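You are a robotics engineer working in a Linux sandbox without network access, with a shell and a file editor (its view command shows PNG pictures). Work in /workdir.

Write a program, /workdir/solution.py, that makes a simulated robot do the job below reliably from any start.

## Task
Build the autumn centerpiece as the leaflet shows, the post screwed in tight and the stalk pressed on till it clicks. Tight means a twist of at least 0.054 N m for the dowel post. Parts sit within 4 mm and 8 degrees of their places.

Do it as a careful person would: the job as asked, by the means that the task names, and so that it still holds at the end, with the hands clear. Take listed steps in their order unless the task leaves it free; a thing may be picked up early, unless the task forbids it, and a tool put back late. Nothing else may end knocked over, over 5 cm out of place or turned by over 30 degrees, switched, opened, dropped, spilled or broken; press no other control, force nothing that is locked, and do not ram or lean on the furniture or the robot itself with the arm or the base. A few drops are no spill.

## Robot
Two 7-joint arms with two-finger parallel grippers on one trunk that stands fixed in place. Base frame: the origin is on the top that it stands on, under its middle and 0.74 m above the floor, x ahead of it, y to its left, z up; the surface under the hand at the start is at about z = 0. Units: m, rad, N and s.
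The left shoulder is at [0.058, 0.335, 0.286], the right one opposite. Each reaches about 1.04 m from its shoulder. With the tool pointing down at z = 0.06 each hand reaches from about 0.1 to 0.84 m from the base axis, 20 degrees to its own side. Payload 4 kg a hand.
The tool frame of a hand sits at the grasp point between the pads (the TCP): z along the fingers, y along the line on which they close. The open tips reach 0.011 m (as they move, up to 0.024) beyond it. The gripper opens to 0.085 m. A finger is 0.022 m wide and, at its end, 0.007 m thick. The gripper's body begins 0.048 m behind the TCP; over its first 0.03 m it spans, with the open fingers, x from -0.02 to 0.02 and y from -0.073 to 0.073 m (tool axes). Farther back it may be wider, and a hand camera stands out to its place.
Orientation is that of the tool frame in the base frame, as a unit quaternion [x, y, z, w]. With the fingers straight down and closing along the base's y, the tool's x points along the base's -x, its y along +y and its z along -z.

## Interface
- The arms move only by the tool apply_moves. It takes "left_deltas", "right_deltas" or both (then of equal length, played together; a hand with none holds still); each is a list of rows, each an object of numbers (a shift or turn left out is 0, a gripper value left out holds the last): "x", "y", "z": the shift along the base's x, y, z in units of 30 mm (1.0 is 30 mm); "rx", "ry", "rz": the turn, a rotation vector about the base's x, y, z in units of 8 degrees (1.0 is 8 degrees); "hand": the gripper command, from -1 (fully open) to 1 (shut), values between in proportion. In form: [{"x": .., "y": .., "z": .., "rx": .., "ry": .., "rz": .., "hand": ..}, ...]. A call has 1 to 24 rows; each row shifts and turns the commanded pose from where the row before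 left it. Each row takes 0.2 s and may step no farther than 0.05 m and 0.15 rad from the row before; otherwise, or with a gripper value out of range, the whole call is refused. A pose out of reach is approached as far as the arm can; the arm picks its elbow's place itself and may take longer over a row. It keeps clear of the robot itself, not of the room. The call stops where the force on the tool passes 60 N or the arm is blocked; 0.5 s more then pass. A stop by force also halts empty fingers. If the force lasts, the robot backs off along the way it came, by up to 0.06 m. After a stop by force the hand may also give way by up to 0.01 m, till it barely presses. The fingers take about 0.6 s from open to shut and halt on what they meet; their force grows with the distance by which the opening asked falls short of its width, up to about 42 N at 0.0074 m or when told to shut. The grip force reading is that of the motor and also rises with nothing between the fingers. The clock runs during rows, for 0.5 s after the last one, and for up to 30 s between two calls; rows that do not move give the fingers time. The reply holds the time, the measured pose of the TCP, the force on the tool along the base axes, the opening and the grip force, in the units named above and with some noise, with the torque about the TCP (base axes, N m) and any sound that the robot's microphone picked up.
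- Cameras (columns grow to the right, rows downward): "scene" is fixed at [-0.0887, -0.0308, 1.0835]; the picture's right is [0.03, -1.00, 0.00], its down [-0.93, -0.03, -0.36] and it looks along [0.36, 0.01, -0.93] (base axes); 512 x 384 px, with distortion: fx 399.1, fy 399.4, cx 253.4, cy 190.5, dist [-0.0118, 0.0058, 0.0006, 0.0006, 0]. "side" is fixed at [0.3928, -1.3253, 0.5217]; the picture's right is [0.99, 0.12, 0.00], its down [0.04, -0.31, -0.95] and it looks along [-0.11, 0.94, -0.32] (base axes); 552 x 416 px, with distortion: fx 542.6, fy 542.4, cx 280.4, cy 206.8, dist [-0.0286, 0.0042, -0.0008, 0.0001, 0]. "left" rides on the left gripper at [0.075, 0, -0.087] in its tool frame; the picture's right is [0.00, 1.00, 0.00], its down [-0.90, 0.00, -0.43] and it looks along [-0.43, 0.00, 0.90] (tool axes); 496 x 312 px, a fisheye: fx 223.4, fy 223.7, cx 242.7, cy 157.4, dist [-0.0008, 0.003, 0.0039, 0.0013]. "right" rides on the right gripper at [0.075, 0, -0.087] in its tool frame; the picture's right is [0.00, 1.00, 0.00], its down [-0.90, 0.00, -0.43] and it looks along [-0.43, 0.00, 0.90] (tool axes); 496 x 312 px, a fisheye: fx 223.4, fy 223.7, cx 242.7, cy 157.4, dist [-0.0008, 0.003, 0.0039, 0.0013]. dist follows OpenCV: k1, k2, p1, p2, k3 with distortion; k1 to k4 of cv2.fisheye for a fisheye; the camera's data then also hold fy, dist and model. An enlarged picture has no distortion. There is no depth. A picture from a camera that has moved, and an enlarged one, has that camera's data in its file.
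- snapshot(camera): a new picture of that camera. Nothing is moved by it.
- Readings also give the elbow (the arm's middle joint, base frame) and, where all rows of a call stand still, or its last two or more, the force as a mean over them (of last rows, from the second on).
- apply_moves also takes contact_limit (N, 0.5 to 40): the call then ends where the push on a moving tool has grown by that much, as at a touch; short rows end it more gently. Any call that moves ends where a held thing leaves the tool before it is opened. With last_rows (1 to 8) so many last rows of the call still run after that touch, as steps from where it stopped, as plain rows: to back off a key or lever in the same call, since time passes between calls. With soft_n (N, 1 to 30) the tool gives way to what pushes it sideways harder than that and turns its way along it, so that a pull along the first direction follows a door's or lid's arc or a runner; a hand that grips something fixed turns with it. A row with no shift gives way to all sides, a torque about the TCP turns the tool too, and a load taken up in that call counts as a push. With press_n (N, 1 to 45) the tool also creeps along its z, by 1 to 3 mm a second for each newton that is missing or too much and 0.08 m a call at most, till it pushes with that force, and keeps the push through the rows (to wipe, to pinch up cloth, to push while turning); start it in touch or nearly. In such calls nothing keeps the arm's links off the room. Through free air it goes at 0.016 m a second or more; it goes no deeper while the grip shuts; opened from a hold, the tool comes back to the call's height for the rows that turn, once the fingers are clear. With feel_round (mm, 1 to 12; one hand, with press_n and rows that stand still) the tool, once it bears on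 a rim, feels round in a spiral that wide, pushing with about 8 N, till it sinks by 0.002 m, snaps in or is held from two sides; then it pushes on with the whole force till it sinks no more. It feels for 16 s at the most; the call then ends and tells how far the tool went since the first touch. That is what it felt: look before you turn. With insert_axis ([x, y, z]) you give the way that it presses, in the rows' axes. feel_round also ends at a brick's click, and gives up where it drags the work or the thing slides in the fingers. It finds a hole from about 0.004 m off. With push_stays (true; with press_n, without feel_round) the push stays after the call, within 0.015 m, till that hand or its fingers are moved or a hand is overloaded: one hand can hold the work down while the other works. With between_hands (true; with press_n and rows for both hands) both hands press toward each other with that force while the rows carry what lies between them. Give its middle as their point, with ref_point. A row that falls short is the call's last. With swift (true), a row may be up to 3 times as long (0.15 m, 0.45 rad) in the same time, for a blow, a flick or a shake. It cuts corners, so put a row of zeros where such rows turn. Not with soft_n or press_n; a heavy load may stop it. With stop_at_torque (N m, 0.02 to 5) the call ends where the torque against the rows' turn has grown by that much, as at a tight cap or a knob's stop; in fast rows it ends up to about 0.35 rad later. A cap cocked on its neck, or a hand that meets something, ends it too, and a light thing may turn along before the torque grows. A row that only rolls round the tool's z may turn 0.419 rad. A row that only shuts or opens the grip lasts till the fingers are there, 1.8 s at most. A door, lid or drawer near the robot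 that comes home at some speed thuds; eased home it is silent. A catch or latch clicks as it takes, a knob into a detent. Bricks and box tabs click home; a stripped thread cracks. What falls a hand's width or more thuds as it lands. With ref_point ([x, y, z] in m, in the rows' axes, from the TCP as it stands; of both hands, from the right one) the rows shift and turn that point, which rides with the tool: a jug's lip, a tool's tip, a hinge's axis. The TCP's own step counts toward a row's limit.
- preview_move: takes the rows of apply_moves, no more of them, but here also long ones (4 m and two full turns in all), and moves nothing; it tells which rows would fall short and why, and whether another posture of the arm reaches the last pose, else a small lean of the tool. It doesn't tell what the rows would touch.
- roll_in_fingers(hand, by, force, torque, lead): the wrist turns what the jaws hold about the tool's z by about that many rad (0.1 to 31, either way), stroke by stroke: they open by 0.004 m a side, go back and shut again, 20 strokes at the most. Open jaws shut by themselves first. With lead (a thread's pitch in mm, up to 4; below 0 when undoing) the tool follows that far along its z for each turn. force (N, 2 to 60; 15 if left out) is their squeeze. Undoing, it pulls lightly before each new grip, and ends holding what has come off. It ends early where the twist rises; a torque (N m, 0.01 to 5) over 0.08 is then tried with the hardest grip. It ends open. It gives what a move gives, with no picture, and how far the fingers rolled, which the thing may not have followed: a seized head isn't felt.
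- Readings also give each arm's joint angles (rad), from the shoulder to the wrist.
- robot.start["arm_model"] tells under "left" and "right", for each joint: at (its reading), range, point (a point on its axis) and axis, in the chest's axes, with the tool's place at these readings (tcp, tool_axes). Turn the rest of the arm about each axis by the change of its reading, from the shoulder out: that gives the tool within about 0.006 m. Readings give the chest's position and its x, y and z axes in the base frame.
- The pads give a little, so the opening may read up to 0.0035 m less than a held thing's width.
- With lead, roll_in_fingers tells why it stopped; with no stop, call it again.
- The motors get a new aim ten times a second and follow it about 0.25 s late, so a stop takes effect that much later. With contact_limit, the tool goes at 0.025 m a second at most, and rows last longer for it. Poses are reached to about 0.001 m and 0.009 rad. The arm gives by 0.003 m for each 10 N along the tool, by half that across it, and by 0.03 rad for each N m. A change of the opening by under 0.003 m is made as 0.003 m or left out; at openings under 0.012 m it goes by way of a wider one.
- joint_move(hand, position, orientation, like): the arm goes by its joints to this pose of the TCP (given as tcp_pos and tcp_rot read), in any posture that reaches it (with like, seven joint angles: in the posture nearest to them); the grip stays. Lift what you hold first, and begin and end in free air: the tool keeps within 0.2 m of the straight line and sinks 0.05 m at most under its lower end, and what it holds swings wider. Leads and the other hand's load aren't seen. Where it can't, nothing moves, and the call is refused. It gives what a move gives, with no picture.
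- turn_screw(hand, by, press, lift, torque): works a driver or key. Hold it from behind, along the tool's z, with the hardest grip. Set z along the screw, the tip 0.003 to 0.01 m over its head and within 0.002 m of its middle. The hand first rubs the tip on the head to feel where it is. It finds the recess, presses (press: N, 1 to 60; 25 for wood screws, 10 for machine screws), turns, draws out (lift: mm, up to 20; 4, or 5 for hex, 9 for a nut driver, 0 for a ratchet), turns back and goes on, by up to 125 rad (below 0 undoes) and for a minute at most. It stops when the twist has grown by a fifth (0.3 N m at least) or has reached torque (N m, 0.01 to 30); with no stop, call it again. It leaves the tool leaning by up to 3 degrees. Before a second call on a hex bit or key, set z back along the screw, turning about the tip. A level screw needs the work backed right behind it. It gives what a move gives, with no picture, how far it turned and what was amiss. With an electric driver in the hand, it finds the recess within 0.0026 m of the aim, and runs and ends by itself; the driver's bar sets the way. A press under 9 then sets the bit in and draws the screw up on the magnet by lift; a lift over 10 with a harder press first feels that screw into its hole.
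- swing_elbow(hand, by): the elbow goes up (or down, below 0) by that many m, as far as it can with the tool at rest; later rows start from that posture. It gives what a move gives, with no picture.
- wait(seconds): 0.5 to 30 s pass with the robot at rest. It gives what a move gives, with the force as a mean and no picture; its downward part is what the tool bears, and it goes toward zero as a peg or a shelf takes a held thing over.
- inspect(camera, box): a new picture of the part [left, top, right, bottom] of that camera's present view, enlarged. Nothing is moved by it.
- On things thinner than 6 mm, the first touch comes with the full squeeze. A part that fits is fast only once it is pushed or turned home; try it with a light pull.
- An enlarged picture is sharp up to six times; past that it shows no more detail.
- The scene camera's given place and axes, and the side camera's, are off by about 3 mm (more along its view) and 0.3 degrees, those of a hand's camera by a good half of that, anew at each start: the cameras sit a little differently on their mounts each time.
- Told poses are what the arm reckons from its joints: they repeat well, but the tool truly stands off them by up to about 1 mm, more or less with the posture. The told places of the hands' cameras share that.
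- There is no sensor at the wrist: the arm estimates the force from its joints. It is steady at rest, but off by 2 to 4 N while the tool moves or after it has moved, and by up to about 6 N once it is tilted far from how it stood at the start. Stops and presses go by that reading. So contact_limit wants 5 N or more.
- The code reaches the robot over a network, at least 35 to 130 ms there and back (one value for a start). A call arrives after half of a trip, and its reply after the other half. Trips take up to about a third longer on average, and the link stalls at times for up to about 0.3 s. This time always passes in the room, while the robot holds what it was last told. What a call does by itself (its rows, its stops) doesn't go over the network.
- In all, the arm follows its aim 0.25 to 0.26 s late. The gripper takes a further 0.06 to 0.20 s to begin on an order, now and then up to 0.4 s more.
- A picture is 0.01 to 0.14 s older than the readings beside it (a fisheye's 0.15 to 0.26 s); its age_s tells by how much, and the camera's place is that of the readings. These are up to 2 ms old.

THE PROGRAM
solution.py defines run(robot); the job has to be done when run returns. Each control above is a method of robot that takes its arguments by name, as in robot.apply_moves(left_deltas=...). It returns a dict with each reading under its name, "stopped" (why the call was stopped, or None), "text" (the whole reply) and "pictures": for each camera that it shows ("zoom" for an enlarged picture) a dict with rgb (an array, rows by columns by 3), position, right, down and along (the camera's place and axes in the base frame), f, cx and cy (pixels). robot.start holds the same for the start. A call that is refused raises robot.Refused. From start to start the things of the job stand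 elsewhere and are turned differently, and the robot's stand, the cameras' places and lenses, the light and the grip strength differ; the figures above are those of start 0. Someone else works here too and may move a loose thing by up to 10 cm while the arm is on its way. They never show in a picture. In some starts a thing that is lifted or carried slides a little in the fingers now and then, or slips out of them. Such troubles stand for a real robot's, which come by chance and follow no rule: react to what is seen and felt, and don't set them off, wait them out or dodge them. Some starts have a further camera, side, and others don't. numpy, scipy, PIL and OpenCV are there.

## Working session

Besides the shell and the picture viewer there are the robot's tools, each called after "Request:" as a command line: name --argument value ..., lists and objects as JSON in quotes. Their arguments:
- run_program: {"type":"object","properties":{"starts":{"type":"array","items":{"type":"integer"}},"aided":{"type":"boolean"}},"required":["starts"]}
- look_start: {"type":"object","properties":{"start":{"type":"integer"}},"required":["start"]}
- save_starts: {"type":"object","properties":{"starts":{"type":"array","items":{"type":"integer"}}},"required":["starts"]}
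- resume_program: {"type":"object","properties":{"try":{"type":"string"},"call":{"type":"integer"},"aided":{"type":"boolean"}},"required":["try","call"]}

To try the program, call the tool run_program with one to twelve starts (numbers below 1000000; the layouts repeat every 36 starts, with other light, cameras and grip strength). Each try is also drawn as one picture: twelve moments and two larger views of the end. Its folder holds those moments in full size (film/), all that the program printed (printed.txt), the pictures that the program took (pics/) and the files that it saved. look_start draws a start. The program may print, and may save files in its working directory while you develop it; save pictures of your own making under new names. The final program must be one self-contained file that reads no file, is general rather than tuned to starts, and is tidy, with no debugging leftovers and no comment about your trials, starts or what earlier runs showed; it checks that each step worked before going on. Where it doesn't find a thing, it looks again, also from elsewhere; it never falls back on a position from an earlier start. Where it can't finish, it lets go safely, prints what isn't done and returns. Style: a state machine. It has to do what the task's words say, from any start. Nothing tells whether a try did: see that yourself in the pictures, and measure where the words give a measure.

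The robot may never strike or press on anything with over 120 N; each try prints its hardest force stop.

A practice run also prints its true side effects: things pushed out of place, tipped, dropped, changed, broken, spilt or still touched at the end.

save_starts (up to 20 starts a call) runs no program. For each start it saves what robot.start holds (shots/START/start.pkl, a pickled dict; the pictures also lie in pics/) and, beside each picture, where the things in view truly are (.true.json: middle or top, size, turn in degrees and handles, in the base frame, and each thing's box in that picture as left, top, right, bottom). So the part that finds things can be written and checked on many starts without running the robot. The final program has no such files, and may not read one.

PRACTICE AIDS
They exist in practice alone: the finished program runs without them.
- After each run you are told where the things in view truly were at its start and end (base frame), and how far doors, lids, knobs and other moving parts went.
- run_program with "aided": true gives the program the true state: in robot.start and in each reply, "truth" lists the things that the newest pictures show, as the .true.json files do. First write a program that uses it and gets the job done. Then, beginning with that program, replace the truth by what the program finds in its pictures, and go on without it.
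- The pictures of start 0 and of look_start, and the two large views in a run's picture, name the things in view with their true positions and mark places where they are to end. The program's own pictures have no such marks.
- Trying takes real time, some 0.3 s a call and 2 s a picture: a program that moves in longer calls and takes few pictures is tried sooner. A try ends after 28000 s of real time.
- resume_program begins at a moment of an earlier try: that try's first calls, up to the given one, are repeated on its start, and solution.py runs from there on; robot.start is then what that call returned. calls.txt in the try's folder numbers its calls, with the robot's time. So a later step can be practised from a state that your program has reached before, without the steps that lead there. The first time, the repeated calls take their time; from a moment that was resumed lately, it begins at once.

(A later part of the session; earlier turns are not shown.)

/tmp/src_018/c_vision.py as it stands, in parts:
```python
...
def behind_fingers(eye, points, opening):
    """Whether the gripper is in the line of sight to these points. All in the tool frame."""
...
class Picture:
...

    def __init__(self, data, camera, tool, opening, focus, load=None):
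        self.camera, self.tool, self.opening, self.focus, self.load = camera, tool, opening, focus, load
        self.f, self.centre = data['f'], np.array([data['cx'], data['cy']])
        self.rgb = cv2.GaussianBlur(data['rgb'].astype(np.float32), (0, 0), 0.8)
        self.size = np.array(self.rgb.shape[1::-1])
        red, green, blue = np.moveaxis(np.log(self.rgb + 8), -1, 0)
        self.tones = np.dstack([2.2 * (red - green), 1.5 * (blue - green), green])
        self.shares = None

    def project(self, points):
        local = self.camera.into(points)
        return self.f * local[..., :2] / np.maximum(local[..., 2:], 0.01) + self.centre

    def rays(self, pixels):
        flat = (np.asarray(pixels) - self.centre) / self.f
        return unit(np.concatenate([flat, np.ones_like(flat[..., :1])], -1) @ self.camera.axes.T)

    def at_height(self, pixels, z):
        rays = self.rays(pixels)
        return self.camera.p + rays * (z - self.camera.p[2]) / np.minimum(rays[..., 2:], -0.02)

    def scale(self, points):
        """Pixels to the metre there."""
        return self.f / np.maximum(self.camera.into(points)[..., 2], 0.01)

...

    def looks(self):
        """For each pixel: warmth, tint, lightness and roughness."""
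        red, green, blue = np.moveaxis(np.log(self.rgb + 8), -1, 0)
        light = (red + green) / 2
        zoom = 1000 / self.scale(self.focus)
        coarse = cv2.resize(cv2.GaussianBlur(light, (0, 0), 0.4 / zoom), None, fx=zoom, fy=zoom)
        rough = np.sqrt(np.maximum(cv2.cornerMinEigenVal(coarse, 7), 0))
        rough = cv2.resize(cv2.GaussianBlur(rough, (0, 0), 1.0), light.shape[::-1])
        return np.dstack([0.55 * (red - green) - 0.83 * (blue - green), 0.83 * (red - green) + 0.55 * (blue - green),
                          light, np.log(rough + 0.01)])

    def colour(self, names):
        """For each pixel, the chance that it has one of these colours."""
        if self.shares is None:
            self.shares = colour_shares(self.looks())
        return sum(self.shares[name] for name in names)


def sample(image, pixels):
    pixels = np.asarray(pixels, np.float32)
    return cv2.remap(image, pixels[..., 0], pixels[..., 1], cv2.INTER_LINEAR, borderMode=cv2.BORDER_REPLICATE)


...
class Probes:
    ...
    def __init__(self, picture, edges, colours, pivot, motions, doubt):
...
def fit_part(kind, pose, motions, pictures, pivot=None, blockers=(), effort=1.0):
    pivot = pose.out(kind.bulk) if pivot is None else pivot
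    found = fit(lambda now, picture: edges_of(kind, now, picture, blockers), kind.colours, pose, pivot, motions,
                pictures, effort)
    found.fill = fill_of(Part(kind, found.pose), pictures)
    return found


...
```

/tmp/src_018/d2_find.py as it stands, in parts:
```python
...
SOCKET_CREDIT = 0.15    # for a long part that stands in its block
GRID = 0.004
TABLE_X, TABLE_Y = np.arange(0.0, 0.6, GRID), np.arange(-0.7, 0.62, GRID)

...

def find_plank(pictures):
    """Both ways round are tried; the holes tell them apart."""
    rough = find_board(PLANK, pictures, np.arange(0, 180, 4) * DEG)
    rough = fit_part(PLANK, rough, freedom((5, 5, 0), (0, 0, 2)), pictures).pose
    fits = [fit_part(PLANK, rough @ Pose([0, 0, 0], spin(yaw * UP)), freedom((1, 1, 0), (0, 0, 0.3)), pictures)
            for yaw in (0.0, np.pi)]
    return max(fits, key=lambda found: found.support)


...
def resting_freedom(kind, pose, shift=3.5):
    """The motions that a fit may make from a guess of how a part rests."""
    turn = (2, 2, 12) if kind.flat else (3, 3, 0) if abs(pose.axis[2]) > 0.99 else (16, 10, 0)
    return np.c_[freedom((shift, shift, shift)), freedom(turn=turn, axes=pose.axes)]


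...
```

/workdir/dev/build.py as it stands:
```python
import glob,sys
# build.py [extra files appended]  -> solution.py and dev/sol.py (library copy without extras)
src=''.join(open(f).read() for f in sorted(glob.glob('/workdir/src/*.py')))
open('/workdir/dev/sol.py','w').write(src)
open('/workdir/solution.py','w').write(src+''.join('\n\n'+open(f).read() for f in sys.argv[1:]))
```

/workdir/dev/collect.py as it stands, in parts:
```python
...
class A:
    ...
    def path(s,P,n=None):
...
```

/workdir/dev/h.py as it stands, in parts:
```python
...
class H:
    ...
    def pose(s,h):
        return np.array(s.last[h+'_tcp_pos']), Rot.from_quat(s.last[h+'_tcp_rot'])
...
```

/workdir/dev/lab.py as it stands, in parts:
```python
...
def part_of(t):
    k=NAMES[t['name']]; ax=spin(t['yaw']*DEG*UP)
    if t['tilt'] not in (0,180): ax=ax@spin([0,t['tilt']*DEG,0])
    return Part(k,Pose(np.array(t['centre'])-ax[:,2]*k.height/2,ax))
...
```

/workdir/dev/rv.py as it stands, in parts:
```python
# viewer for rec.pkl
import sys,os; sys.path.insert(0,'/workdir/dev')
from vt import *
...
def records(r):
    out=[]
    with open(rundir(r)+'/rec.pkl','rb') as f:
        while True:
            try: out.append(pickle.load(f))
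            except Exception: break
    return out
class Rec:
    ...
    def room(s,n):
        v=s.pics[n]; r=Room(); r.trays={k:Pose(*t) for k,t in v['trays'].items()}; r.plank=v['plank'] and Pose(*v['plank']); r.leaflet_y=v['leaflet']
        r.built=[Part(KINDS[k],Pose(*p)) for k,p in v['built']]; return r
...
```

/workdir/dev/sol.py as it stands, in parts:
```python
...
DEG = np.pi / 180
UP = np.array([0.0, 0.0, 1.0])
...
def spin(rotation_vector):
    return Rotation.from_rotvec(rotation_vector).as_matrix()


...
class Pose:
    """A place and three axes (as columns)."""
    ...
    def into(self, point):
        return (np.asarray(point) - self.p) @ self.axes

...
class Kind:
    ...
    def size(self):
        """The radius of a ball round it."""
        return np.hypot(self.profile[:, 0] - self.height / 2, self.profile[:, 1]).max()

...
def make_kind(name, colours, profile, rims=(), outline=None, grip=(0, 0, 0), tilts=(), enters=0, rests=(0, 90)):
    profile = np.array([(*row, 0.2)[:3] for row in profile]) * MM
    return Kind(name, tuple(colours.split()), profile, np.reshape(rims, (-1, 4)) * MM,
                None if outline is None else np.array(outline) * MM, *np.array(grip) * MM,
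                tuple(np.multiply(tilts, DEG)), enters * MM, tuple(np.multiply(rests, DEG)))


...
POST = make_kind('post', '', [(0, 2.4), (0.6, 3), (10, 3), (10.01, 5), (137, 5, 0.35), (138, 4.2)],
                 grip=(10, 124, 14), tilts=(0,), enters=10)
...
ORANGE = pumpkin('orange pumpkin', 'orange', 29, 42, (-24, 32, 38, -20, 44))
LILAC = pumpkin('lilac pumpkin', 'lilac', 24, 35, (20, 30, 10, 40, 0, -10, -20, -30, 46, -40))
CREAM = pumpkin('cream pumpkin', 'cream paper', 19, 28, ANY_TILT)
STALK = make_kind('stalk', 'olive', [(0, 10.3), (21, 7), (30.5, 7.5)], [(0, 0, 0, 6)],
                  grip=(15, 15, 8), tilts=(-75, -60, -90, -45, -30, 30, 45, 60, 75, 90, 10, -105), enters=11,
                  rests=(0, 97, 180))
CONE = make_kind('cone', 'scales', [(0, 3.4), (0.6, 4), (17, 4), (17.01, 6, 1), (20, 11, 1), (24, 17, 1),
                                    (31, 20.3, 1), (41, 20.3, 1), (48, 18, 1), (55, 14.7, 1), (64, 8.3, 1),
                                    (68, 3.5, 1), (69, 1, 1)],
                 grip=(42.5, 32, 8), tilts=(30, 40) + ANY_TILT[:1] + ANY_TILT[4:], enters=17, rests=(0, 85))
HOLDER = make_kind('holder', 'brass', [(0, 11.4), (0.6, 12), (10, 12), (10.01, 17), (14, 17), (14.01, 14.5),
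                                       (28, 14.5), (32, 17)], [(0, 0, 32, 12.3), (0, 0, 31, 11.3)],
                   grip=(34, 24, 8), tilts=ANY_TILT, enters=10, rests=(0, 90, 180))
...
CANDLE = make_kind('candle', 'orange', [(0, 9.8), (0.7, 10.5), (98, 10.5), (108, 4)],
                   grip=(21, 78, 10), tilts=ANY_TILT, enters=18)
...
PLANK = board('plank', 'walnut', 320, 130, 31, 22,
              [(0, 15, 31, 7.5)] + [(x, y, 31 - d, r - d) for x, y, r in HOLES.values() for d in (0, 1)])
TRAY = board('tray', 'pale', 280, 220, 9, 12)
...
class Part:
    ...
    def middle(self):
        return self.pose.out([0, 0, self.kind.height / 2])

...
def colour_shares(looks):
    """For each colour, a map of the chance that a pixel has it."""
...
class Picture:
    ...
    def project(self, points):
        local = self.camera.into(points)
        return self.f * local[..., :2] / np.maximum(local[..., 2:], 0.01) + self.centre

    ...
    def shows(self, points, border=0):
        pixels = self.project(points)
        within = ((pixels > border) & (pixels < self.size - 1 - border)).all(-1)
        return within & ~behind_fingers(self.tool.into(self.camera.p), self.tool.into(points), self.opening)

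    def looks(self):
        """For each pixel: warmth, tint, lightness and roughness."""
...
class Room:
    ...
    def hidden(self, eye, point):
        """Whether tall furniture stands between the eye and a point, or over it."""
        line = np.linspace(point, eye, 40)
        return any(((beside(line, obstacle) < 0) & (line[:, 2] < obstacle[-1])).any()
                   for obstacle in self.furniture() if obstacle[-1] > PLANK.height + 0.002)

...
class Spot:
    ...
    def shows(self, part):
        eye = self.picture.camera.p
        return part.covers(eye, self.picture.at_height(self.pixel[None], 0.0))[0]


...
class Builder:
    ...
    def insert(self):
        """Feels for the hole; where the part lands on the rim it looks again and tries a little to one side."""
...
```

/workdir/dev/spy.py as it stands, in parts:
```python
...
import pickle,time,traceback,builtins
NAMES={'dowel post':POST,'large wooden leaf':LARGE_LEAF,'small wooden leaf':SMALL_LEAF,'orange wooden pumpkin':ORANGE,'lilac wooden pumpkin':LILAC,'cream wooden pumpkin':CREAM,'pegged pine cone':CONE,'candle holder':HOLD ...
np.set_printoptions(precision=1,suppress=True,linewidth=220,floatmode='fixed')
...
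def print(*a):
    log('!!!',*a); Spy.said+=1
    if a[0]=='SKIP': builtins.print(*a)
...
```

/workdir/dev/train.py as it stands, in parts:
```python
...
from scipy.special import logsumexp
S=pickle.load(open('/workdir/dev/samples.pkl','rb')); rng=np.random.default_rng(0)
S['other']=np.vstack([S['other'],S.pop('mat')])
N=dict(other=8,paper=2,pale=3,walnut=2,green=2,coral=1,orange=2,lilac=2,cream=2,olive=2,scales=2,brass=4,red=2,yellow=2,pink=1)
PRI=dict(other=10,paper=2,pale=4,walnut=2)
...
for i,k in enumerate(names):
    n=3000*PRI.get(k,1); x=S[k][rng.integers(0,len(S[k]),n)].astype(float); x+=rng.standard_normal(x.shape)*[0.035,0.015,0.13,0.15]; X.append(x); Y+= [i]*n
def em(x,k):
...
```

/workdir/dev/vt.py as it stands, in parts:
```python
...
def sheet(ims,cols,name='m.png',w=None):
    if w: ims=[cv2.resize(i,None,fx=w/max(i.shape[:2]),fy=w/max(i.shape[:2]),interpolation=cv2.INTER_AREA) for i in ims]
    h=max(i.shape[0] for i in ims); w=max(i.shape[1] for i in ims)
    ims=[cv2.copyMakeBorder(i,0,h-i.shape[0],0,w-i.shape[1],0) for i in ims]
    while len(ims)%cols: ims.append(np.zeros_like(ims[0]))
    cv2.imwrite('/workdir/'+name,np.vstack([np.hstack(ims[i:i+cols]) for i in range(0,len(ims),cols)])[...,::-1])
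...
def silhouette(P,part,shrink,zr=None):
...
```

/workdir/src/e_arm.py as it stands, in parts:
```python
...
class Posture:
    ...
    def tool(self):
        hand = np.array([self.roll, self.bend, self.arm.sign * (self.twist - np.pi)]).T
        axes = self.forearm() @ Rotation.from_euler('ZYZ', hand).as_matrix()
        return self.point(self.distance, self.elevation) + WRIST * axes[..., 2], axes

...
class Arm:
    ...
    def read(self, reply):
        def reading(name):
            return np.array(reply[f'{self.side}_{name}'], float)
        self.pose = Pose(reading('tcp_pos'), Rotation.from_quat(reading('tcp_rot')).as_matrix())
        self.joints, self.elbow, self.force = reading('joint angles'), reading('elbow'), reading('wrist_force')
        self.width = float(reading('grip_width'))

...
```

View /workdir/m.png

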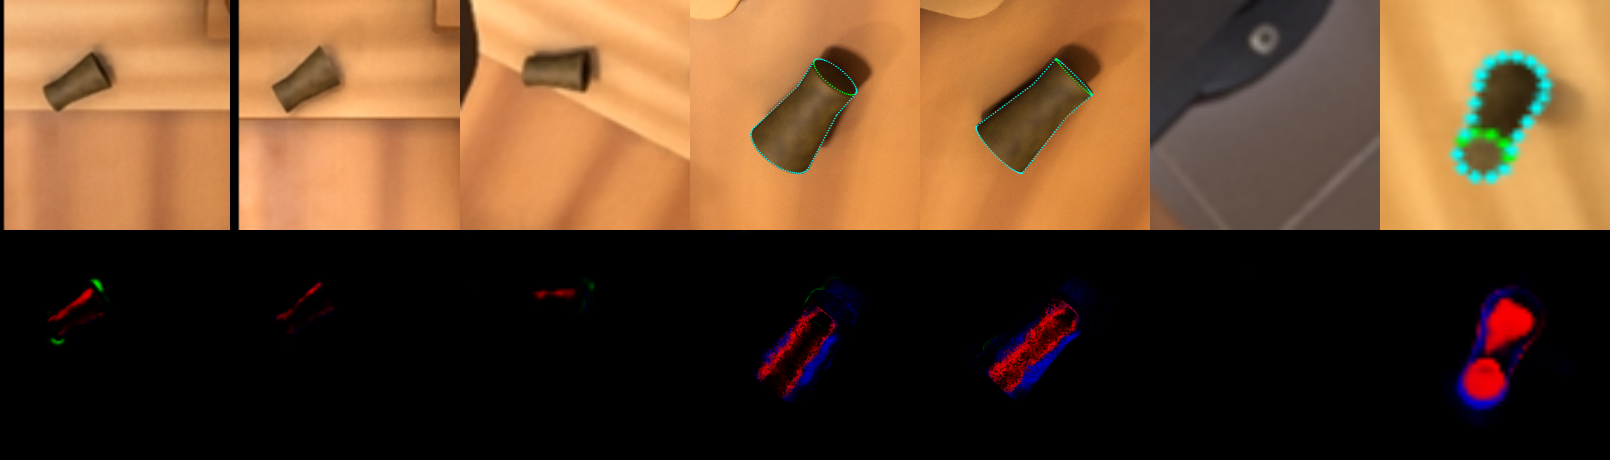

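```bash
cd /workdir && cat > dev/cast.py <<'E'
import sys; sys.path.insert(0,'dev')
from rv import *
for d in sorted(glob.glob('runs/018_start*')):
    if not os.path.exists(d+'/rec.pkl'): continue
    R=Rec(d); last=max(R.pics); room=R.room(last)
    if not room.trays: continue
    g=np.random.default_rng(0).uniform(-1,1,(300,2))*[0.13,0.1]; pts=np.vstack([t.out(np.c_[g,np.full(300,0.009)]) for t in room.trays.values()])
    out={}
    for n in list(R.pics)[:110]:
        v=R.pics[n]
        if v['load']: continue
        P=R[n]; m=P.shows(pts,3)
        if m.sum()>40:
            F=P.looks(); px=P.project(pts[m]).astype(int); out.setdefault((v['side'],v['state']=='survey'),[]).append(np.median(F[px[:,1],px[:,0],:3],0))
        R.cache.clear()
    print(d[-7:],' | '.join('%s%s n%d %s sd %s'%(k[0][0],'S' if k[1] else 'c',len(x),' '.join('%.2f'%a for a in np.mean(x,0)),' '.join('%.2f'%a for a in np.std(x,0))) for k,x in sorted(out.items())))
E
python3 dev/cast.py
```

```text
_start0 lc n17 0.56 -0.01 5.08 sd 0.06 0.01 0.17 | lS n5 0.46 -0.00 5.10 sd 0.04 0.01 0.09 | rc n13 0.54 -0.01 5.18 sd 0.03 0.02 0.16 | rS n6 0.50 -0.00 5.23 sd 0.06 0.01 0.10
_start1 lc n14 0.54 0.02 4.65 sd 0.06 0.15 0.18 | lS n4 0.43 -0.02 5.11 sd 0.07 0.00 0.19 | rc n11 0.54 0.01 5.10 sd 0.05 0.02 0.10 | rS n5 0.50 0.01 5.18 sd 0.04 0.01 0.09
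start10 lc n21 0.57 -0.02 5.14 sd 0.07 0.01 0.13 | lS n4 0.52 -0.01 5.04 sd 0.05 0.01 0.10 | rc n30 0.56 -0.05 5.28 sd 0.03 0.01 0.09 | rS n4 0.55 -0.04 5.27 sd 0.03 0.01 0.06
start11 lc n18 0.58 -0.03 5.05 sd 0.12 0.01 0.12 | lS n4 0.46 -0.02 5.15 sd 0.04 0.01 0.16 | rc n9 0.51 -0.08 5.22 sd 0.08 0.02 0.16 | rS n6 0.43 -0.06 5.35 sd 0.05 0.01 0.06
_start3 lc n13 0.55 -0.00 4.94 sd 0.09 0.01 0.17 | lS n4 0.47 0.00 5.10 sd 0.03 0.01 0.09 | rc n7 0.52 -0.00 5.09 sd 0.06 0.01 0.15 | rS n5 0.42 -0.01 5.35 sd 0.06 0.01 0.11
_start4 lc n29 0.58 -0.01 5.02 sd 0.05 0.01 0.10 | lS n5 0.50 0.00 5.00 sd 0.03 0.01 0.03 | rc n18 0.59 0.01 5.24 sd 0.03 0.02 0.11 | rS n6 0.57 0.03 5.21 sd 0.08 0.01 0.17
_start5 lc n23 0.54 -0.04 5.17 sd 0.07 0.01 0.15 | lS n4 0.48 -0.02 5.11 sd 0.06 0.01 0.11 | rc n23 0.53 -0.04 5.39 sd 0.06 0.03 0.09 | rS n5 0.53 -0.03 5.40 sd 0.07 0.02 0.05
_start6 lc n17 0.60 -0.01 4.82 sd 0.06 0.01 0.11 | lS n5 0.49 0.00 4.95 sd 0.04 0.01 0.07 | rc n10 0.57 -0.02 5.01 sd 0.03 0.01 0.10 | rS n6 0.51 -0.02 5.17 sd 0.05 0.00 0.08
_start7 lc n28 0.48 -0.05 5.34 sd 0.05 0.02 0.07 | lS n6 0.44 -0.04 5.37 sd 0.04 0.02 0.08 | rc n37 0.53 -0.03 5.16 sd 0.05 0.01 0.06 | rS n4 0.47 -0.02 5.25 sd 0.05 0.00 0.08
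_start8 lc n14 0.54 0.00 4.57 sd 0.10 0.01 0.19 | lS n16 0.44 0.01 4.87 sd 0.04 0.01 0.09 | rc n5 0.50 0.03 5.03 sd 0.03 0.01 0.17 | rS n20 0.47 0.03 5.09 sd 0.03 0.01 0.06
_start9 lc n15 0.50 -0.03 4.96 sd 0.05 0.01 0.15 | lS n4 0.39 -0.03 5.27 sd 0.05 0.01 0.12 | rc n10 0.49 -0.04 5.26 sd 0.06 0.02 0.20 | rS n6 0.41 -0.04 5.37 sd 0.06 0.02 0.11
```

```bash
cd /workdir && python3 - <<'E'
p='src/c_vision.py'; s=open(p).read()
a=s.index("    def __init__(self, data, camera, tool, opening, focus, load=None):"); b=s.index("    def project(self, points):")
s=s[:a]+'''    def __init__(self, data, camera, tool, opening, focus, load=None, cast=0.0):
        self.camera, self.tool, self.opening, self.focus, self.load = camera, tool, opening, focus, load
        self.f, self.centre = data['f'], np.array([data['cx'], data['cy']])
        self.size = np.array(data['rgb'].shape[1::-1])
        red, green, blue = cv2.split(np.log(cv2.GaussianBlur(data['rgb'].astype(np.float32), (0, 0), 0.8) + 8))
        self.tones = np.dstack([2.2 * (red - green), 1.5 * (blue - green), green])
        self.cast, self.shares = cast, None

'''+s[b:]
a=s.index("    def looks(self):"); b=s.index("def sample(image, pixels):")
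s=s[:a]+'''    def looks(self):
        """At half size: warmth, tint, lightness and roughness, less the camera's cast."""
        redness, blueness, green = cv2.split(self.tones / np.float32([2.2, 1.5, 1]))
        light = green + redness / 2
        zoom = 1000 / self.scale(self.focus)
        coarse = cv2.resize(cv2.GaussianBlur(light, (0, 0), 0.4 / zoom), None, fx=zoom, fy=zoom)
        rough = cv2.GaussianBlur(np.sqrt(np.maximum(cv2.cornerMinEigenVal(coarse, 7), 0)), (0, 0), 1.0)
        maps = 0.55 * redness - 0.83 * blueness, 0.83 * redness + 0.55 * blueness, light, np.log(rough + 0.01)
        return np.dstack([cv2.resize(one, self.size // 2, interpolation=cv2.INTER_AREA) for one in maps]) - self.cast

    def colour(self, names):
        """For each pixel, the chance that it has one of these colours."""
        if self.shares is None:
            self.shares = colour_shares(self.looks().astype(np.float32))
        return cv2.resize(sum(self.shares[name] for name in names), self.size)


'''+s[b:]
open(p,'w').write(s)
p='src/d2_find.py'; s=open(p).read()
s=s.replace('''def find_plank(pictures):''','''def colour_cast(trays, pictures):
    """By how much the trays' wood looks other than it should in the pictures of one camera."""
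    spread = np.random.default_rng(0).uniform([-0.13, -0.1, TRAY.height], [0.13, 0.1, TRAY.height], (400, 3))
    points, looks = np.vstack([tray.out(spread) for tray in trays]), []
    for picture in pictures:
        shown = sample(picture.looks() + picture.cast, picture.project(points)[None] / 2)[0]
        looks += list(shown[picture.shows(points)])
    return np.r_[np.median(looks, 0)[:3] - TRAY_WOOD, 0] * [0.6, 1, 0.7, 0] if looks else 0.0


def find_plank(pictures):''')
s=s.replace("GRID = 0.004\n","TRAY_WOOD = (0.47, -0.01, 5.2)      # its warmth, tint and lightness\nGRID = 0.004\n")
open(p,'w').write(s)
E
python3 dev/build.py
cat > dev/label.py <<'E'
# labelled pixel samples for the colour table, from recorded runs
import sys; sys.path.insert(0,'/workdir/dev')
from rv import *
rng=np.random.default_rng(0); S={}; ims=[]
def add(name,F,m,n,tag):
    m=cv2.resize(m.astype('u1')*255,F.shape[1::-1],interpolation=cv2.INTER_AREA)>250
    if m.sum()>8: S.setdefault(name,[]).append(F[m][rng.integers(0,m.sum(),min(n,m.sum()*2))].astype('f4'))
GUESS={'018_start4':[0.345,-0.425,0.018]}
for d in [d for r in sys.argv[1:] for d in sorted(glob.glob(f'runs/{r}_start*'))]:
    if not os.path.exists(d+'/rec.pkl'): continue
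    R=Rec(d); sv=[n for n,v in R.pics.items() if v['state']=='survey']; nxt=[n for n,v in R.pics.items() if v['trays']]
    if not nxt: continue
    room=R.room(nxt[0]); cast={s:colour_cast(room.trays.values(),[R[n] for n in sv[-12:] if R.pics[n]['side']==s]) for s in('left','right')}
    sf=[f for f in R.fits if f['kind']=='stalk']; lying=[f for f in sf if f['state']=='locate' and f['support']>0.6]
    stalk=Pose(*lying[0]['pose']) if lying else None
    if d[5:] in GUESS:
        pt=np.array(GUESS[d[5:]]); V=[R[n] for n in sv if R[n].shows(pt,30)]; k=replace(STALK,colours=())
        stalk=max((fit_part(k,Pose(pt+o-ax@k.bulk,ax),resting_freedom(k,Pose(pt,ax),5),V) for o in ([0,0,0],[0.01,0,0],[0,0.01,0],[-0.01,0,0],[0,-0.01,0]) for ax in [spin(y*UP)@spin([0,1.68,0]) for y in np.arange(8)*0.785]),key=lambda f:f.support); print(stalk.support,stalk.pose.p); stalk=stalk.pose
    taken=min([n for n,v in R.pics.items() if v['load'] and v['load'][0]=='stalk']+[9999])
    R.cache.clear(); cnt=0
    for n,v in R.pics.items():
        if v['state']=='calibrate' or not v['truth']: continue
        if v['state']=='search' and rng.random()<0.6 or v['state'] in('insert','carry') and rng.random()<0.5 and 'stalk' not in v['step']: continue
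        P=R[n]; R.cache.clear(); P.cast=cast[v['side']]; F=P.looks(); H,W=P.size[::-1]
        plank=[Part(PLANK,Pose([*t['centre'][:2],0],spin(t['yaw']*DEG*UP))) for t in v['truth'] if t['name']=='centerpiece plank']
        items=[]
        for t in v['truth']:
            if t['name'] not in NAMES: continue
            sure=t['tilt']<=3 or t['tilt']>=177; t=dict(t); t['tilt']=180*(t['tilt']>90) if sure else 0
            items.append((part_of(t),sure))
        if stalk is not None and n<taken: items.append((Part(STALK,stalk),n>14))
        for f in sf:
            if f['tag'].startswith('load') and f['pics']==[n] and f['support']>0.6: items.append((Part(STALK,Pose(*f['pose'])),True))
        for k,p in v['built']:
            if k=='stalk': items.append((Part(STALK,Pose(*p)),True))
        items.sort(key=lambda it:-np.linalg.norm(it[0].middle-P.camera.p) if not it[0].kind.flat else -9-(1-it[0].middle[2]))
        yy,xx=np.mgrid[:H:4,:W:4]; X=P.at_height(np.dstack([xx,yy]),0.0); up=lambda m:cv2.resize(m.astype('u1'),(W,H),interpolation=cv2.INTER_NEAREST)>0
        hid=cv2.dilate(up(behind_fingers(P.tool.into(P.camera.p),P.tool.into(X),P.opening)).astype('u1'),np.ones((11,11)))>0
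        def big(p,sure):
            if sure: return silhouette(P,p,-0.003)
            return silhouette(P,Part(make_kind('b','',[(p.kind.size*1000*(1-np.cos(a)),p.kind.size*1000*np.sin(a)+1) for a in np.linspace(0,np.pi,9)]),Pose(p.middle-p.kind.size*UP)),-0.003)
        B=[big(*it) for it in items]; free=~np.any(B,0) if B else np.ones((H,W),bool); lab=np.zeros((H,W),'u1')
        for i,(p,sure) in enumerate(items):
            k=p.kind
            if k is POST or not (sure or k in(ORANGE,LILAC,CREAM,HOLDER)) or P.camera.into(p.middle)[2]>0.6: continue
            zr=(0.044,0.061) if 'dahlia' in k.name else (0.021,0.066) if k is CONE else (0.02,0.1) if k is CANDLE else (0.01,0.032) if k is HOLDER and sure and p.middle[2]>0.03 else None
            m=silhouette(P,p,(0.002 if k is STALK else 0.003) if sure else 0.008,zr)
            for j in range(len(items)):
                if j>i or (j!=i and items[j][0].kind is POST and k.flat): m&=~B[j]
            m&=~up(behind_fingers(P.tool.into(P.camera.p),P.tool.into(P.camera.p+P.rays(np.dstack([xx,yy]))*np.linalg.norm(p.middle-P.camera.p)),P.opening))
            if room.hidden(P.camera.p,p.middle): continue
            if k in(ORANGE,LILAC,CREAM) and m.any(): m&=P.tones[...,2]>np.median(P.tones[...,2][m])-0.7
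            add(k.colours[0],F,m,150 if k is not STALK else 300,v['state']); lab[m]=255
        if stalk is None and n<taken: continue
        if n>=taken and not any(k=='stalk' for k,_ in v['built']): continue
        free&=~hid; x,y=X[...,0],X[...,1]; off=room.trays['left'].p
        for pl in plank: add('walnut',F,silhouette(P,pl,0.004)&free&up(x>0.16),100,''); free&=~silhouette(P,pl,-0.004)
        for tr in room.trays.values():
            t=Part(TRAY,tr); add('pale',F,silhouette(P,t,0.01)&free,100,''); free&=~silhouette(P,t,-0.01)
        back=up((x>off[0]+0.16)&(abs(y-room.leaflet_y)<0.3)); Fu=cv2.resize(F,(W,H))
        if v['state']=='survey': add('paper',F,back&free&(Fu[...,0]<0.33)&(Fu[...,2]>4.3)&(abs(Fu[...,1])<0.12),200,'')
        if plank or v['state']=='survey': add('other',F,free&~back&up((x>-0.03)&(x<0.66)&(y<off[1]+0.14)&(y>off[1]-0.95)),300,'')
        if any(p.kind is STALK and s and P.shows(p.middle,20) for p,s in items) and cnt<3 and rng.random()<0.3:
            cnt+=1; p=[p for p,s in items if p.kind is STALK][0]; c=P.project(p.middle).astype(int); r=int(P.scale(p.middle)*0.035); im=P.raw.copy(); im[cv2.morphologyEx(lab,cv2.MORPH_GRADIENT,np.ones((2,2)))>0]=(0,255,255)
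            ims.append(cv2.resize(cv2.copyMakeBorder(im,r,r,r,r,0)[c[1]:c[1]+2*r,c[0]:c[0]+2*r],(130,130)))
    print(d,cast,flush=True)
pickle.dump({k:np.vstack(v) for k,v in S.items()},open('/workdir/dev/samples.pkl','wb')); sheet(ims,11)
for k,v in S.items(): X=np.vstack(v); print(k,len(v),len(X),np.median(X,0),X.std(0))
E
time python3 dev/label.py 018 | cut -c1-150
```

```text
Traceback (most recent call last):
  File "/workdir/dev/label.py", line 42, in <module>
    B=[big(*it) for it in items]; free=~np.any(B,0) if B else np.ones((H,W),bool); lab=np.zeros((H,W),'u1')
       ~~~^^^^^
  File "/workdir/dev/label.py", line 40, in big
    if sure: return silhouette(P,p,-0.003)
                    ~~~~~~~~~~^^^^^^^^^^^^
  File "/workdir/dev/vt.py", line 31, in silhouette
    m=np.zeros(P.rgb.shape[:2],'u1'); k=part.kind
               ^^^^^
AttributeError: 'Picture' object has no attribute 'rgb'

real	0m1.954s
user	0m1.847s
sys	0m0.237s
```

View /workdir/m.png

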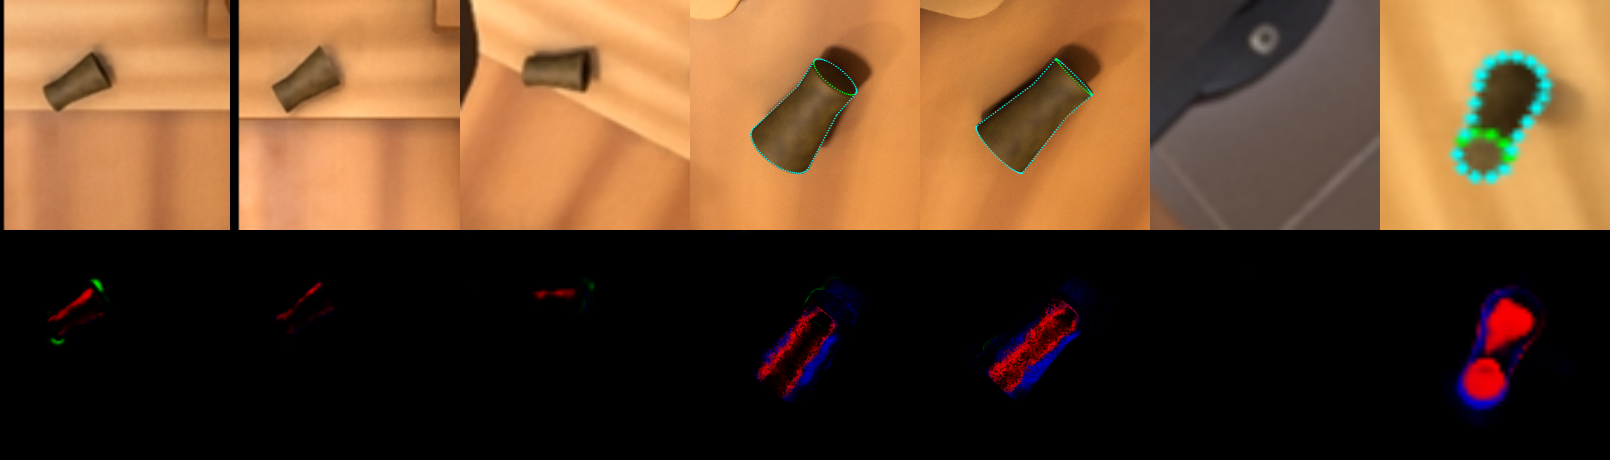

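```bash
cd /workdir && sed -i "s/m=np.zeros(P.rgb.shape\[:2\],'u1')/m=np.zeros(P.size[::-1],'u1')/" dev/vt.py && time python3 dev/label.py 018 2>&1 | cut -c1-150
```

```text
runs/018_start0 {'left': array([ 0.  ,  0.01, -0.1 ,  0.  ]), 'right': array([ 0.03,  0.01, -0.  ,  0.  ])}
runs/018_start1 {'left': array([-0.03, -0.01, -0.05,  0.  ]), 'right': array([ 0.02,  0.02, -0.04,  0.  ])}
runs/018_start10 {'left': array([ 0.04,  0.  , -0.12,  0.  ]), 'right': array([ 0.05, -0.03,  0.04,  0.  ])}
runs/018_start11 {'left': array([ 0.  , -0.01, -0.04,  0.  ]), 'right': array([-0.02, -0.04,  0.1 ,  0.  ])}
runs/018_start3 {'left': array([ 0.01,  0.01, -0.07,  0.  ]), 'right': array([-0.03, -0.  ,  0.11,  0.  ])}
0.3388148225445471 [ 0.33 -0.43  0.01]
runs/018_start4 {'left': array([ 0.01,  0.01, -0.14,  0.  ]), 'right': array([ 0.06,  0.04, -0.  ,  0.  ])}
runs/018_start5 {'left': array([ 0. , -0. , -0.1,  0. ]), 'right': array([ 0.04, -0.02,  0.13,  0.  ])}
runs/018_start6 {'left': array([ 0.01,  0.02, -0.21,  0.  ]), 'right': array([ 0.03, -0.  , -0.03,  0.  ])}
runs/018_start7 {'left': array([-0.01, -0.02,  0.11,  0.  ]), 'right': array([-0.  , -0.01,  0.03,  0.  ])}
runs/018_start8 {'left': array([-0.03,  0.02, -0.24,  0.  ]), 'right': array([ 0.01,  0.04, -0.12,  0.  ])}
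runs/018_start9 {'left': array([-0.05, -0.02,  0.03,  0.  ]), 'right': array([-0.03, -0.03,  0.13,  0.  ])}
coral 239 33642 [ 0.61  0.6   4.84 -3.57] [0.15 0.09 0.29 0.72]
lilac 261 37776 [-0.02  0.42  4.75 -2.95] [0.17 0.08 0.37 0.61]
pink 149 19966 [ 0.43  0.78  4.11 -1.97] [0.14 0.18 0.5  0.57]
brass 439 60424 [ 1.37 -0.3   4.52 -2.53] [0.46 0.25 0.57 0.67]
yellow 215 29578 [ 1.15 -0.29  4.18 -1.83] [0.24 0.17 0.51 0.55]
walnut 569 56564 [ 0.35  0.11  4.72 -3.91] [0.11 0.02 0.29 0.63]
pale 927 92150 [ 0.51 -0.02  5.21 -4.  ] [0.12 0.03 0.28 0.67]
other 1152 343808 [ 0.2  -0.    4.85 -4.09] [0.4  0.05 0.28 0.48]
scales 413 59102 [ 0.4   0.09  4.06 -1.35] [0.12 0.07 0.59 0.49]
orange 767 110554 [ 1.37 -0.08  4.83 -3.34] [0.33 0.23 0.38 0.7 ]
paper 57 11400 [ 0.14  0.01  5.37 -4.13] [0.06 0.02 0.24 0.71]
green 422 59148 [ 0.43 -0.43  4.73 -3.16] [0.19 0.11 0.49 0.82]
cream 289 41880 [ 0.29 -0.01  5.34 -2.83] [0.14 0.03 0.33 0.66]
red 159 22408 [ 0.73  0.74  3.87 -2.  ] [0.15 0.23 0.49 0.55]
olive 159 34100 [ 0.56 -0.07  4.27 -2.72] [0.16 0.09 0.58 0.75]
real	6m14.060s
user	6m16.592s
sys	0m8.139s
```

View /workdir/m.png

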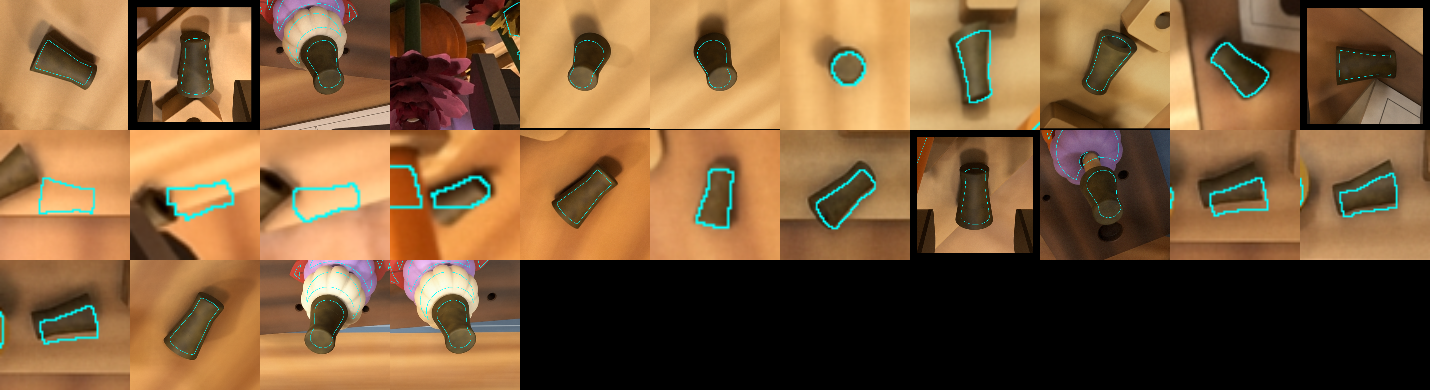

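```bash
cd /workdir && python3 - <<'E'
import sys; sys.path.insert(0,'dev')
from rv import *
R=Rec('018_start4'); P=R[5]; pt=np.array([0.33,-0.44,0.018]); c=P.project(pt); r=P.scale(pt)*0.06
g=P.at_height(c+np.array([77-115,81-115])/115*r,0.018); print(g)
s=open('dev/label.py').read()
s=s.replace("[0.345,-0.425,0.018]","[%.4f,%.4f,0.018]"%(g[0],g[1]))
s=s.replace("            add(k.colours[0],F,m,150","            if k is STALK and m.any() and not v['load']: m&=P.tones[...,2]<np.percentile(P.tones[...,2][silhouette(P,p,-0.01)],75)-0.3\n            add(k.colours[0],F,m,150")
s=s.replace("if sure: return silhouette(P,p,-0.003)","if sure: return silhouette(P,p,-0.003 if p.kind is not STALK else -0.008)")
open('dev/label.py','w').write(s)
s=open('dev/train.py').read()
s=s.replace("S['other']=np.vstack([S['other'],S.pop('mat')])\n","").replace("olive=2","olive=3").replace("other=8","other=9").replace("orange=2","orange=3").replace("[0.035,0.015,0.13,0.15]","[0.03,0.01,0.1,0.12]")
open('dev/train.py','w').write(s)
E
cp src/c0_colours.py /tmp/c0_old.py; (python3 dev/label.py 018 > /tmp/label.out 2>&1; cp m.png /tmp/labels.png; python3 dev/train.py > /tmp/train.out 2>&1) &
for s in 4 6; do echo "#### $s";  grep -v '~~\|head pan\|apply_moves' runs/018_start$s/log.txt | sed -n '/== cream/,/== stalk/p' | cut -c1-140 | grep -v recover | head -12; done;  echo; grep -v '~~\|head pan\|apply_moves' runs/018_start6/log.txt | sed -n '/== holder/,$p' | cut -c1-140 | head -8;  grep -v '~~\|head pan\|apply_moves' runs/018_start5/log.txt | sed -n '/== holder/,/== yellow/p' | cut -c1-140 | grep -v recover| head -30
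```

```text
[ 0.31 -0.42  0.02]
#### 4
  371 == cream pumpkin at post #199 real 677
  381     FAILED cream pumpkin pics [68] 0.75+0.25 err [-6.3  1.4 -2.0] tilt 31/0
  381 !!! locate: the cream pumpkin is not where it was
  390 == cream pumpkin at post #208 real 704
  393     locate cream pumpkin pics [69, 70] 0.51+0.79 err [ 49.4 -75.0 -25.3] tilt 65/0
  393 !!! plan: no grip on the cream pumpkin was found
  407 == cream pumpkin at post #216 real 742
  411     locate cream pumpkin pics [72, 73] 0.50+0.70 err [ 49.0 -74.4 -23.6] tilt 64/0
  411 !!! plan: no grip on the cream pumpkin was found
  425 == cream pumpkin at post #224 real 785
  430     locate cream pumpkin pics [75, 76] 0.49+0.69 err [ 49.0 -74.5 -23.2] tilt 65/0
  430 !!! plan: no grip on the cream pumpkin was found
#### 6
  407 == cream pumpkin at post #226 real 754
  414     FAILED cream pumpkin pics [74] 0.74+0.67 err [ 109.4 -417.0   -4.9] tilt 21/0
  414 !!! locate: the cream pumpkin is not where it was
  425 == cream pumpkin at post #234 real 786
  434     locate cream pumpkin pics [75, 76] 0.54+0.77 err [ 119.7 -201.3  -15.5] tilt 62/0
  434 !!! plan: no grip on the cream pumpkin was found
  448 == cream pumpkin at post #243 real 828
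  450     locate cream pumpkin pics [78, 79] 0.55+0.79 err [ 120.6 -203.3  -16.9] tilt 65/0
  450 !!! plan: no grip on the cream pumpkin was found
  463 == cream pumpkin at post #251 real 856
  466     locate cream pumpkin pics [81, 82] 0.56+0.78 err [ 119.4 -202.5  -14.5] tilt 65/0
  466 !!! plan: no grip on the cream pumpkin was found

  684 == holder at holder left #410 real 1214
  696     locate holder pics [127, 128] 1.17+0.72 err [ 0.0  0.2 -1.2] tilt 0/0
  696     plan right  tilt 10 price 0.6 w 34 cost 0.9+1.1 open 50 drop 0 #419
  703     FAILED holder pics [130] 0.36+0.04 err [ 0.3  0.7 -1.2] tilt 0/0
  703 !!! grasp: the holder has moved
  703    recover #421
  706 == holder at holder left #423 real 1258
  712     locate holder pics [131, 132] 1.18+0.72 err [ 0.0  0.0 -1.6] tilt 0/0
  868 == holder at holder left #599 real 1483
  874     FAILED holder pics [184] 0.51+0.65 err [-0.9  0.5 -2.0] tilt 86/40
  874 !!! locate: the holder is not where it was
  880 == holder at holder left #607 real 1500
  892     locate holder pics [185, 186] 1.03+0.79 err [ 0.6 -0.2 -0.4] tilt 90/90
  892     plan right  tilt -65 price 3.6 w 34 cost 4.8+3.3 open 50 drop 0 #617
  910     load d[-1.0  0.3  0.9] 0.5deg holder pics [189] 1.00+0.45 err [-0.4  0.3 -1.4] tilt 90/90
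  920     preview: right hand would fall short: row 4, 6 (row 4: the arm would meet the other arm; short by 0.009 m and 0.0 rad; no clear po
  920     preview: right hand would fall short: row 5, 7 (row 5: the arm would meet the other arm; short by 0.031 m and 0.0 rad; no clear po
  920     preview: right hand would fall short: row 4, 6 (row 4: the arm would meet the other arm; short by 0.021 m and 0.0 rad; no clear po
  920     preview: right hand would fall short: row 4 (row 4: the arm would meet the other arm; short by 0.008 m and 0.0 rad; another postur
  920     preview: right hand would fall short: row 4 (row 4: the arm would meet the other arm; short by 0.03 m and 0.0 rad; no clear postur
  920     guide plank pics [190] 0.73+0.13 err [ 0.2 -0.4 -0.8] tilt 1/0
  920     load d[ 1.8 -0.3  4.7] 2.6deg holder pics [191] 1.04+0.62 err [ 0.9 -0.3 -1.2] tilt 3/3
  925     load d[ 0.2  0.1 -0.2] 0.2deg holder pics [192] 1.03+0.77 err [ 1.2 -0.7 -1.0] tilt 2/2
  925     guide plank pics [190, 192] 0.72+0.09 err [-0.0 -0.1 -0.5] tilt 2/0
  929     insert foot z 21.6 F [-0.5 -0.9 -0.8] w 33.3 #641
  930     lower foot z 19.9 F [-1.9 -0.3  8.7] w 33.3 #642
  933     check holder pics [193] 0.91+0.77 err [ 0.1 -0.6 -1.0] tilt 3/0
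  933 == holder at holder right #645 real 1578
  933    search #645
  937 == holder at holder right #648 real 1583
  945     FAILED holder pics [197] 0.62+0.46 err [-118.2 -388.7  -21.6] tilt 107/0
  945 !!! locate: the holder is not where it was
  953 == holder at holder right #656 real 1601
  957     FAILED holder pics [200] 0.50+0.53 err [-122.7 -450.7  -18.5] tilt 96/0
  957 !!! locate: the holder is not where it was
  963 == holder at holder right #664 real 1614
  963    search #664
  969 == holder at holder right #670 real 1623
```

```bash
cd /workdir && grep 'survey' runs/018_start6/log.txt | cut -c10-90 | grep 'cream\|holder'; grep 'survey' runs/018_start5/log.txt | cut -c10-90| grep 'holder'; python3 - <<'E'
import sys; sys.path.insert(0,'dev')
from rv import *
a=Rec('018_start4'); b=Rec('018_start6'); c=Rec('018_start5')
sheet([a.shown(66),a.shown(67),a.shown(69),b.shown(128),b.shown(130),c.shown(182),c.shown(183),c.shown(184)],4,w=380)
for t in c.pics[184]['truth']:
    if 'holder' in t['name']: print(t)
E
```

```text
 survey cream pumpkin 1.87 err [-0.7 -0.4 -1.2] tilt 2/0
 survey holder 1.29 err [-1.4 -0.8 -2.1] tilt 0/0
 survey holder 1.20 err [-0.9  1.4 -2.6] tilt 1/0
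 survey holder 1.17 err [ 3.3  1.0 -3.3] tilt 88/90
 survey holder 0.96 err [-1.0 -4.0 -4.5] tilt 85/34
{'name': 'candle holder', 'centre': [0.248, 0.107, 0.019], 'size': [0.034, 0.034, 0.032], 'yaw': 173.0, 'tilt': 40, 'foot_top_z': [-0.006, 0.044]}
{'name': 'candle holder', 'centre': [0.521, -0.401, 0.017], 'size': [0.034, 0.034, 0.032], 'yaw': -88.0, 'tilt': 90, 'foot_top_z': [-0.003, 0.036]}
```

View /workdir/m.png

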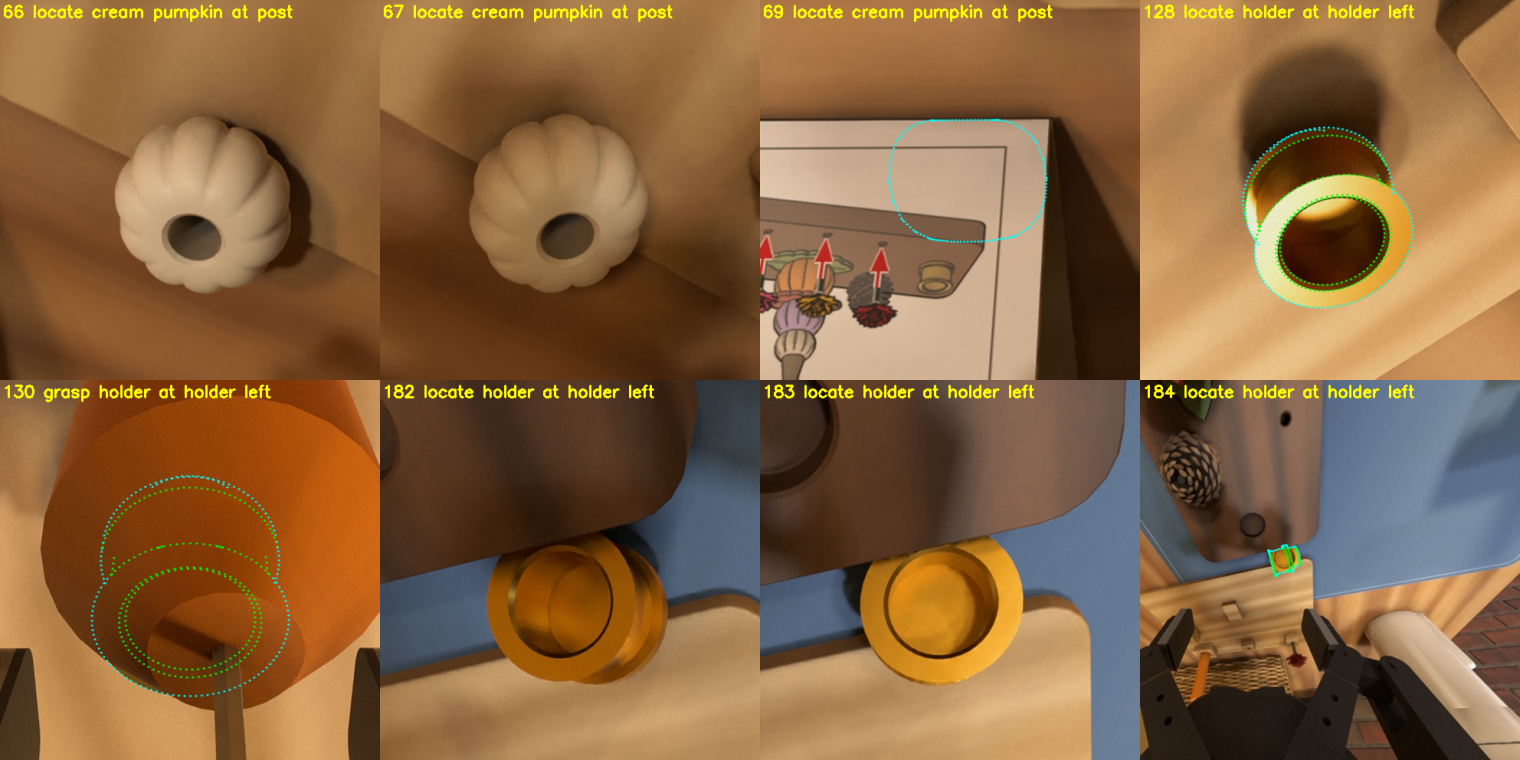

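```bash
cd /workdir && cat > dev/ends.py <<'E'
# leaves' turn against the plank through a run
import sys; sys.path.insert(0,'dev')
from rv import *
for d in sorted(glob.glob(f'runs/{sys.argv[1]}_start*')):
    if not os.path.exists(d+'/rec.pkl'): continue
    pl=None; seq={'large wooden leaf':[],'small wooden leaf':[]}
    for v in records(d):
        if v['type']!='pic' or not v['truth']: continue
        for t in v['truth']:
            if t['name']=='centerpiece plank': pl=t
        for t in v['truth']:
            if t['name'] in seq and pl and any(k==NAMES[t['name']].name for k,_ in v['built']):
                e=int((t['yaw']-pl['yaw']+90)%180-90); q=seq[t['name']]
                if not q or abs(q[-1][0]-e)>1: q.append((e,v['step'].split(' ')[0]+':'+v['state'][:5]))
    print(d[-7:],*[' '.join('%d@%s'%x for x in q[:6])+' |' for q in seq.values()])
E
python3 dev/ends.py 018; cat /tmp/train.out
```

```text
_start0 0@large:check | -4@small:check |
_start1 0@large:check | 0@small:check |
start10 0@large:check | 0@small:check |
start11 0@large:check | -1@small:check |
_start2  |  |
_start3 0@large:check | 0@small:check -8@red:carry |
_start4 0@large:check | 0@small:check |
_start5 1@large:check | 2@small:check -10@candle:carry -13@candle:carry -17@candle:carry -19@candle:carry -17@candle:carry |
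_start6 0@large:check | -1@small:check |
_start7  |  |
_start8 1@large:check | 2@small:check |
_start9 -2@large:check | 4@small:check |cat: /tmp/train.out: No such file or directory
```

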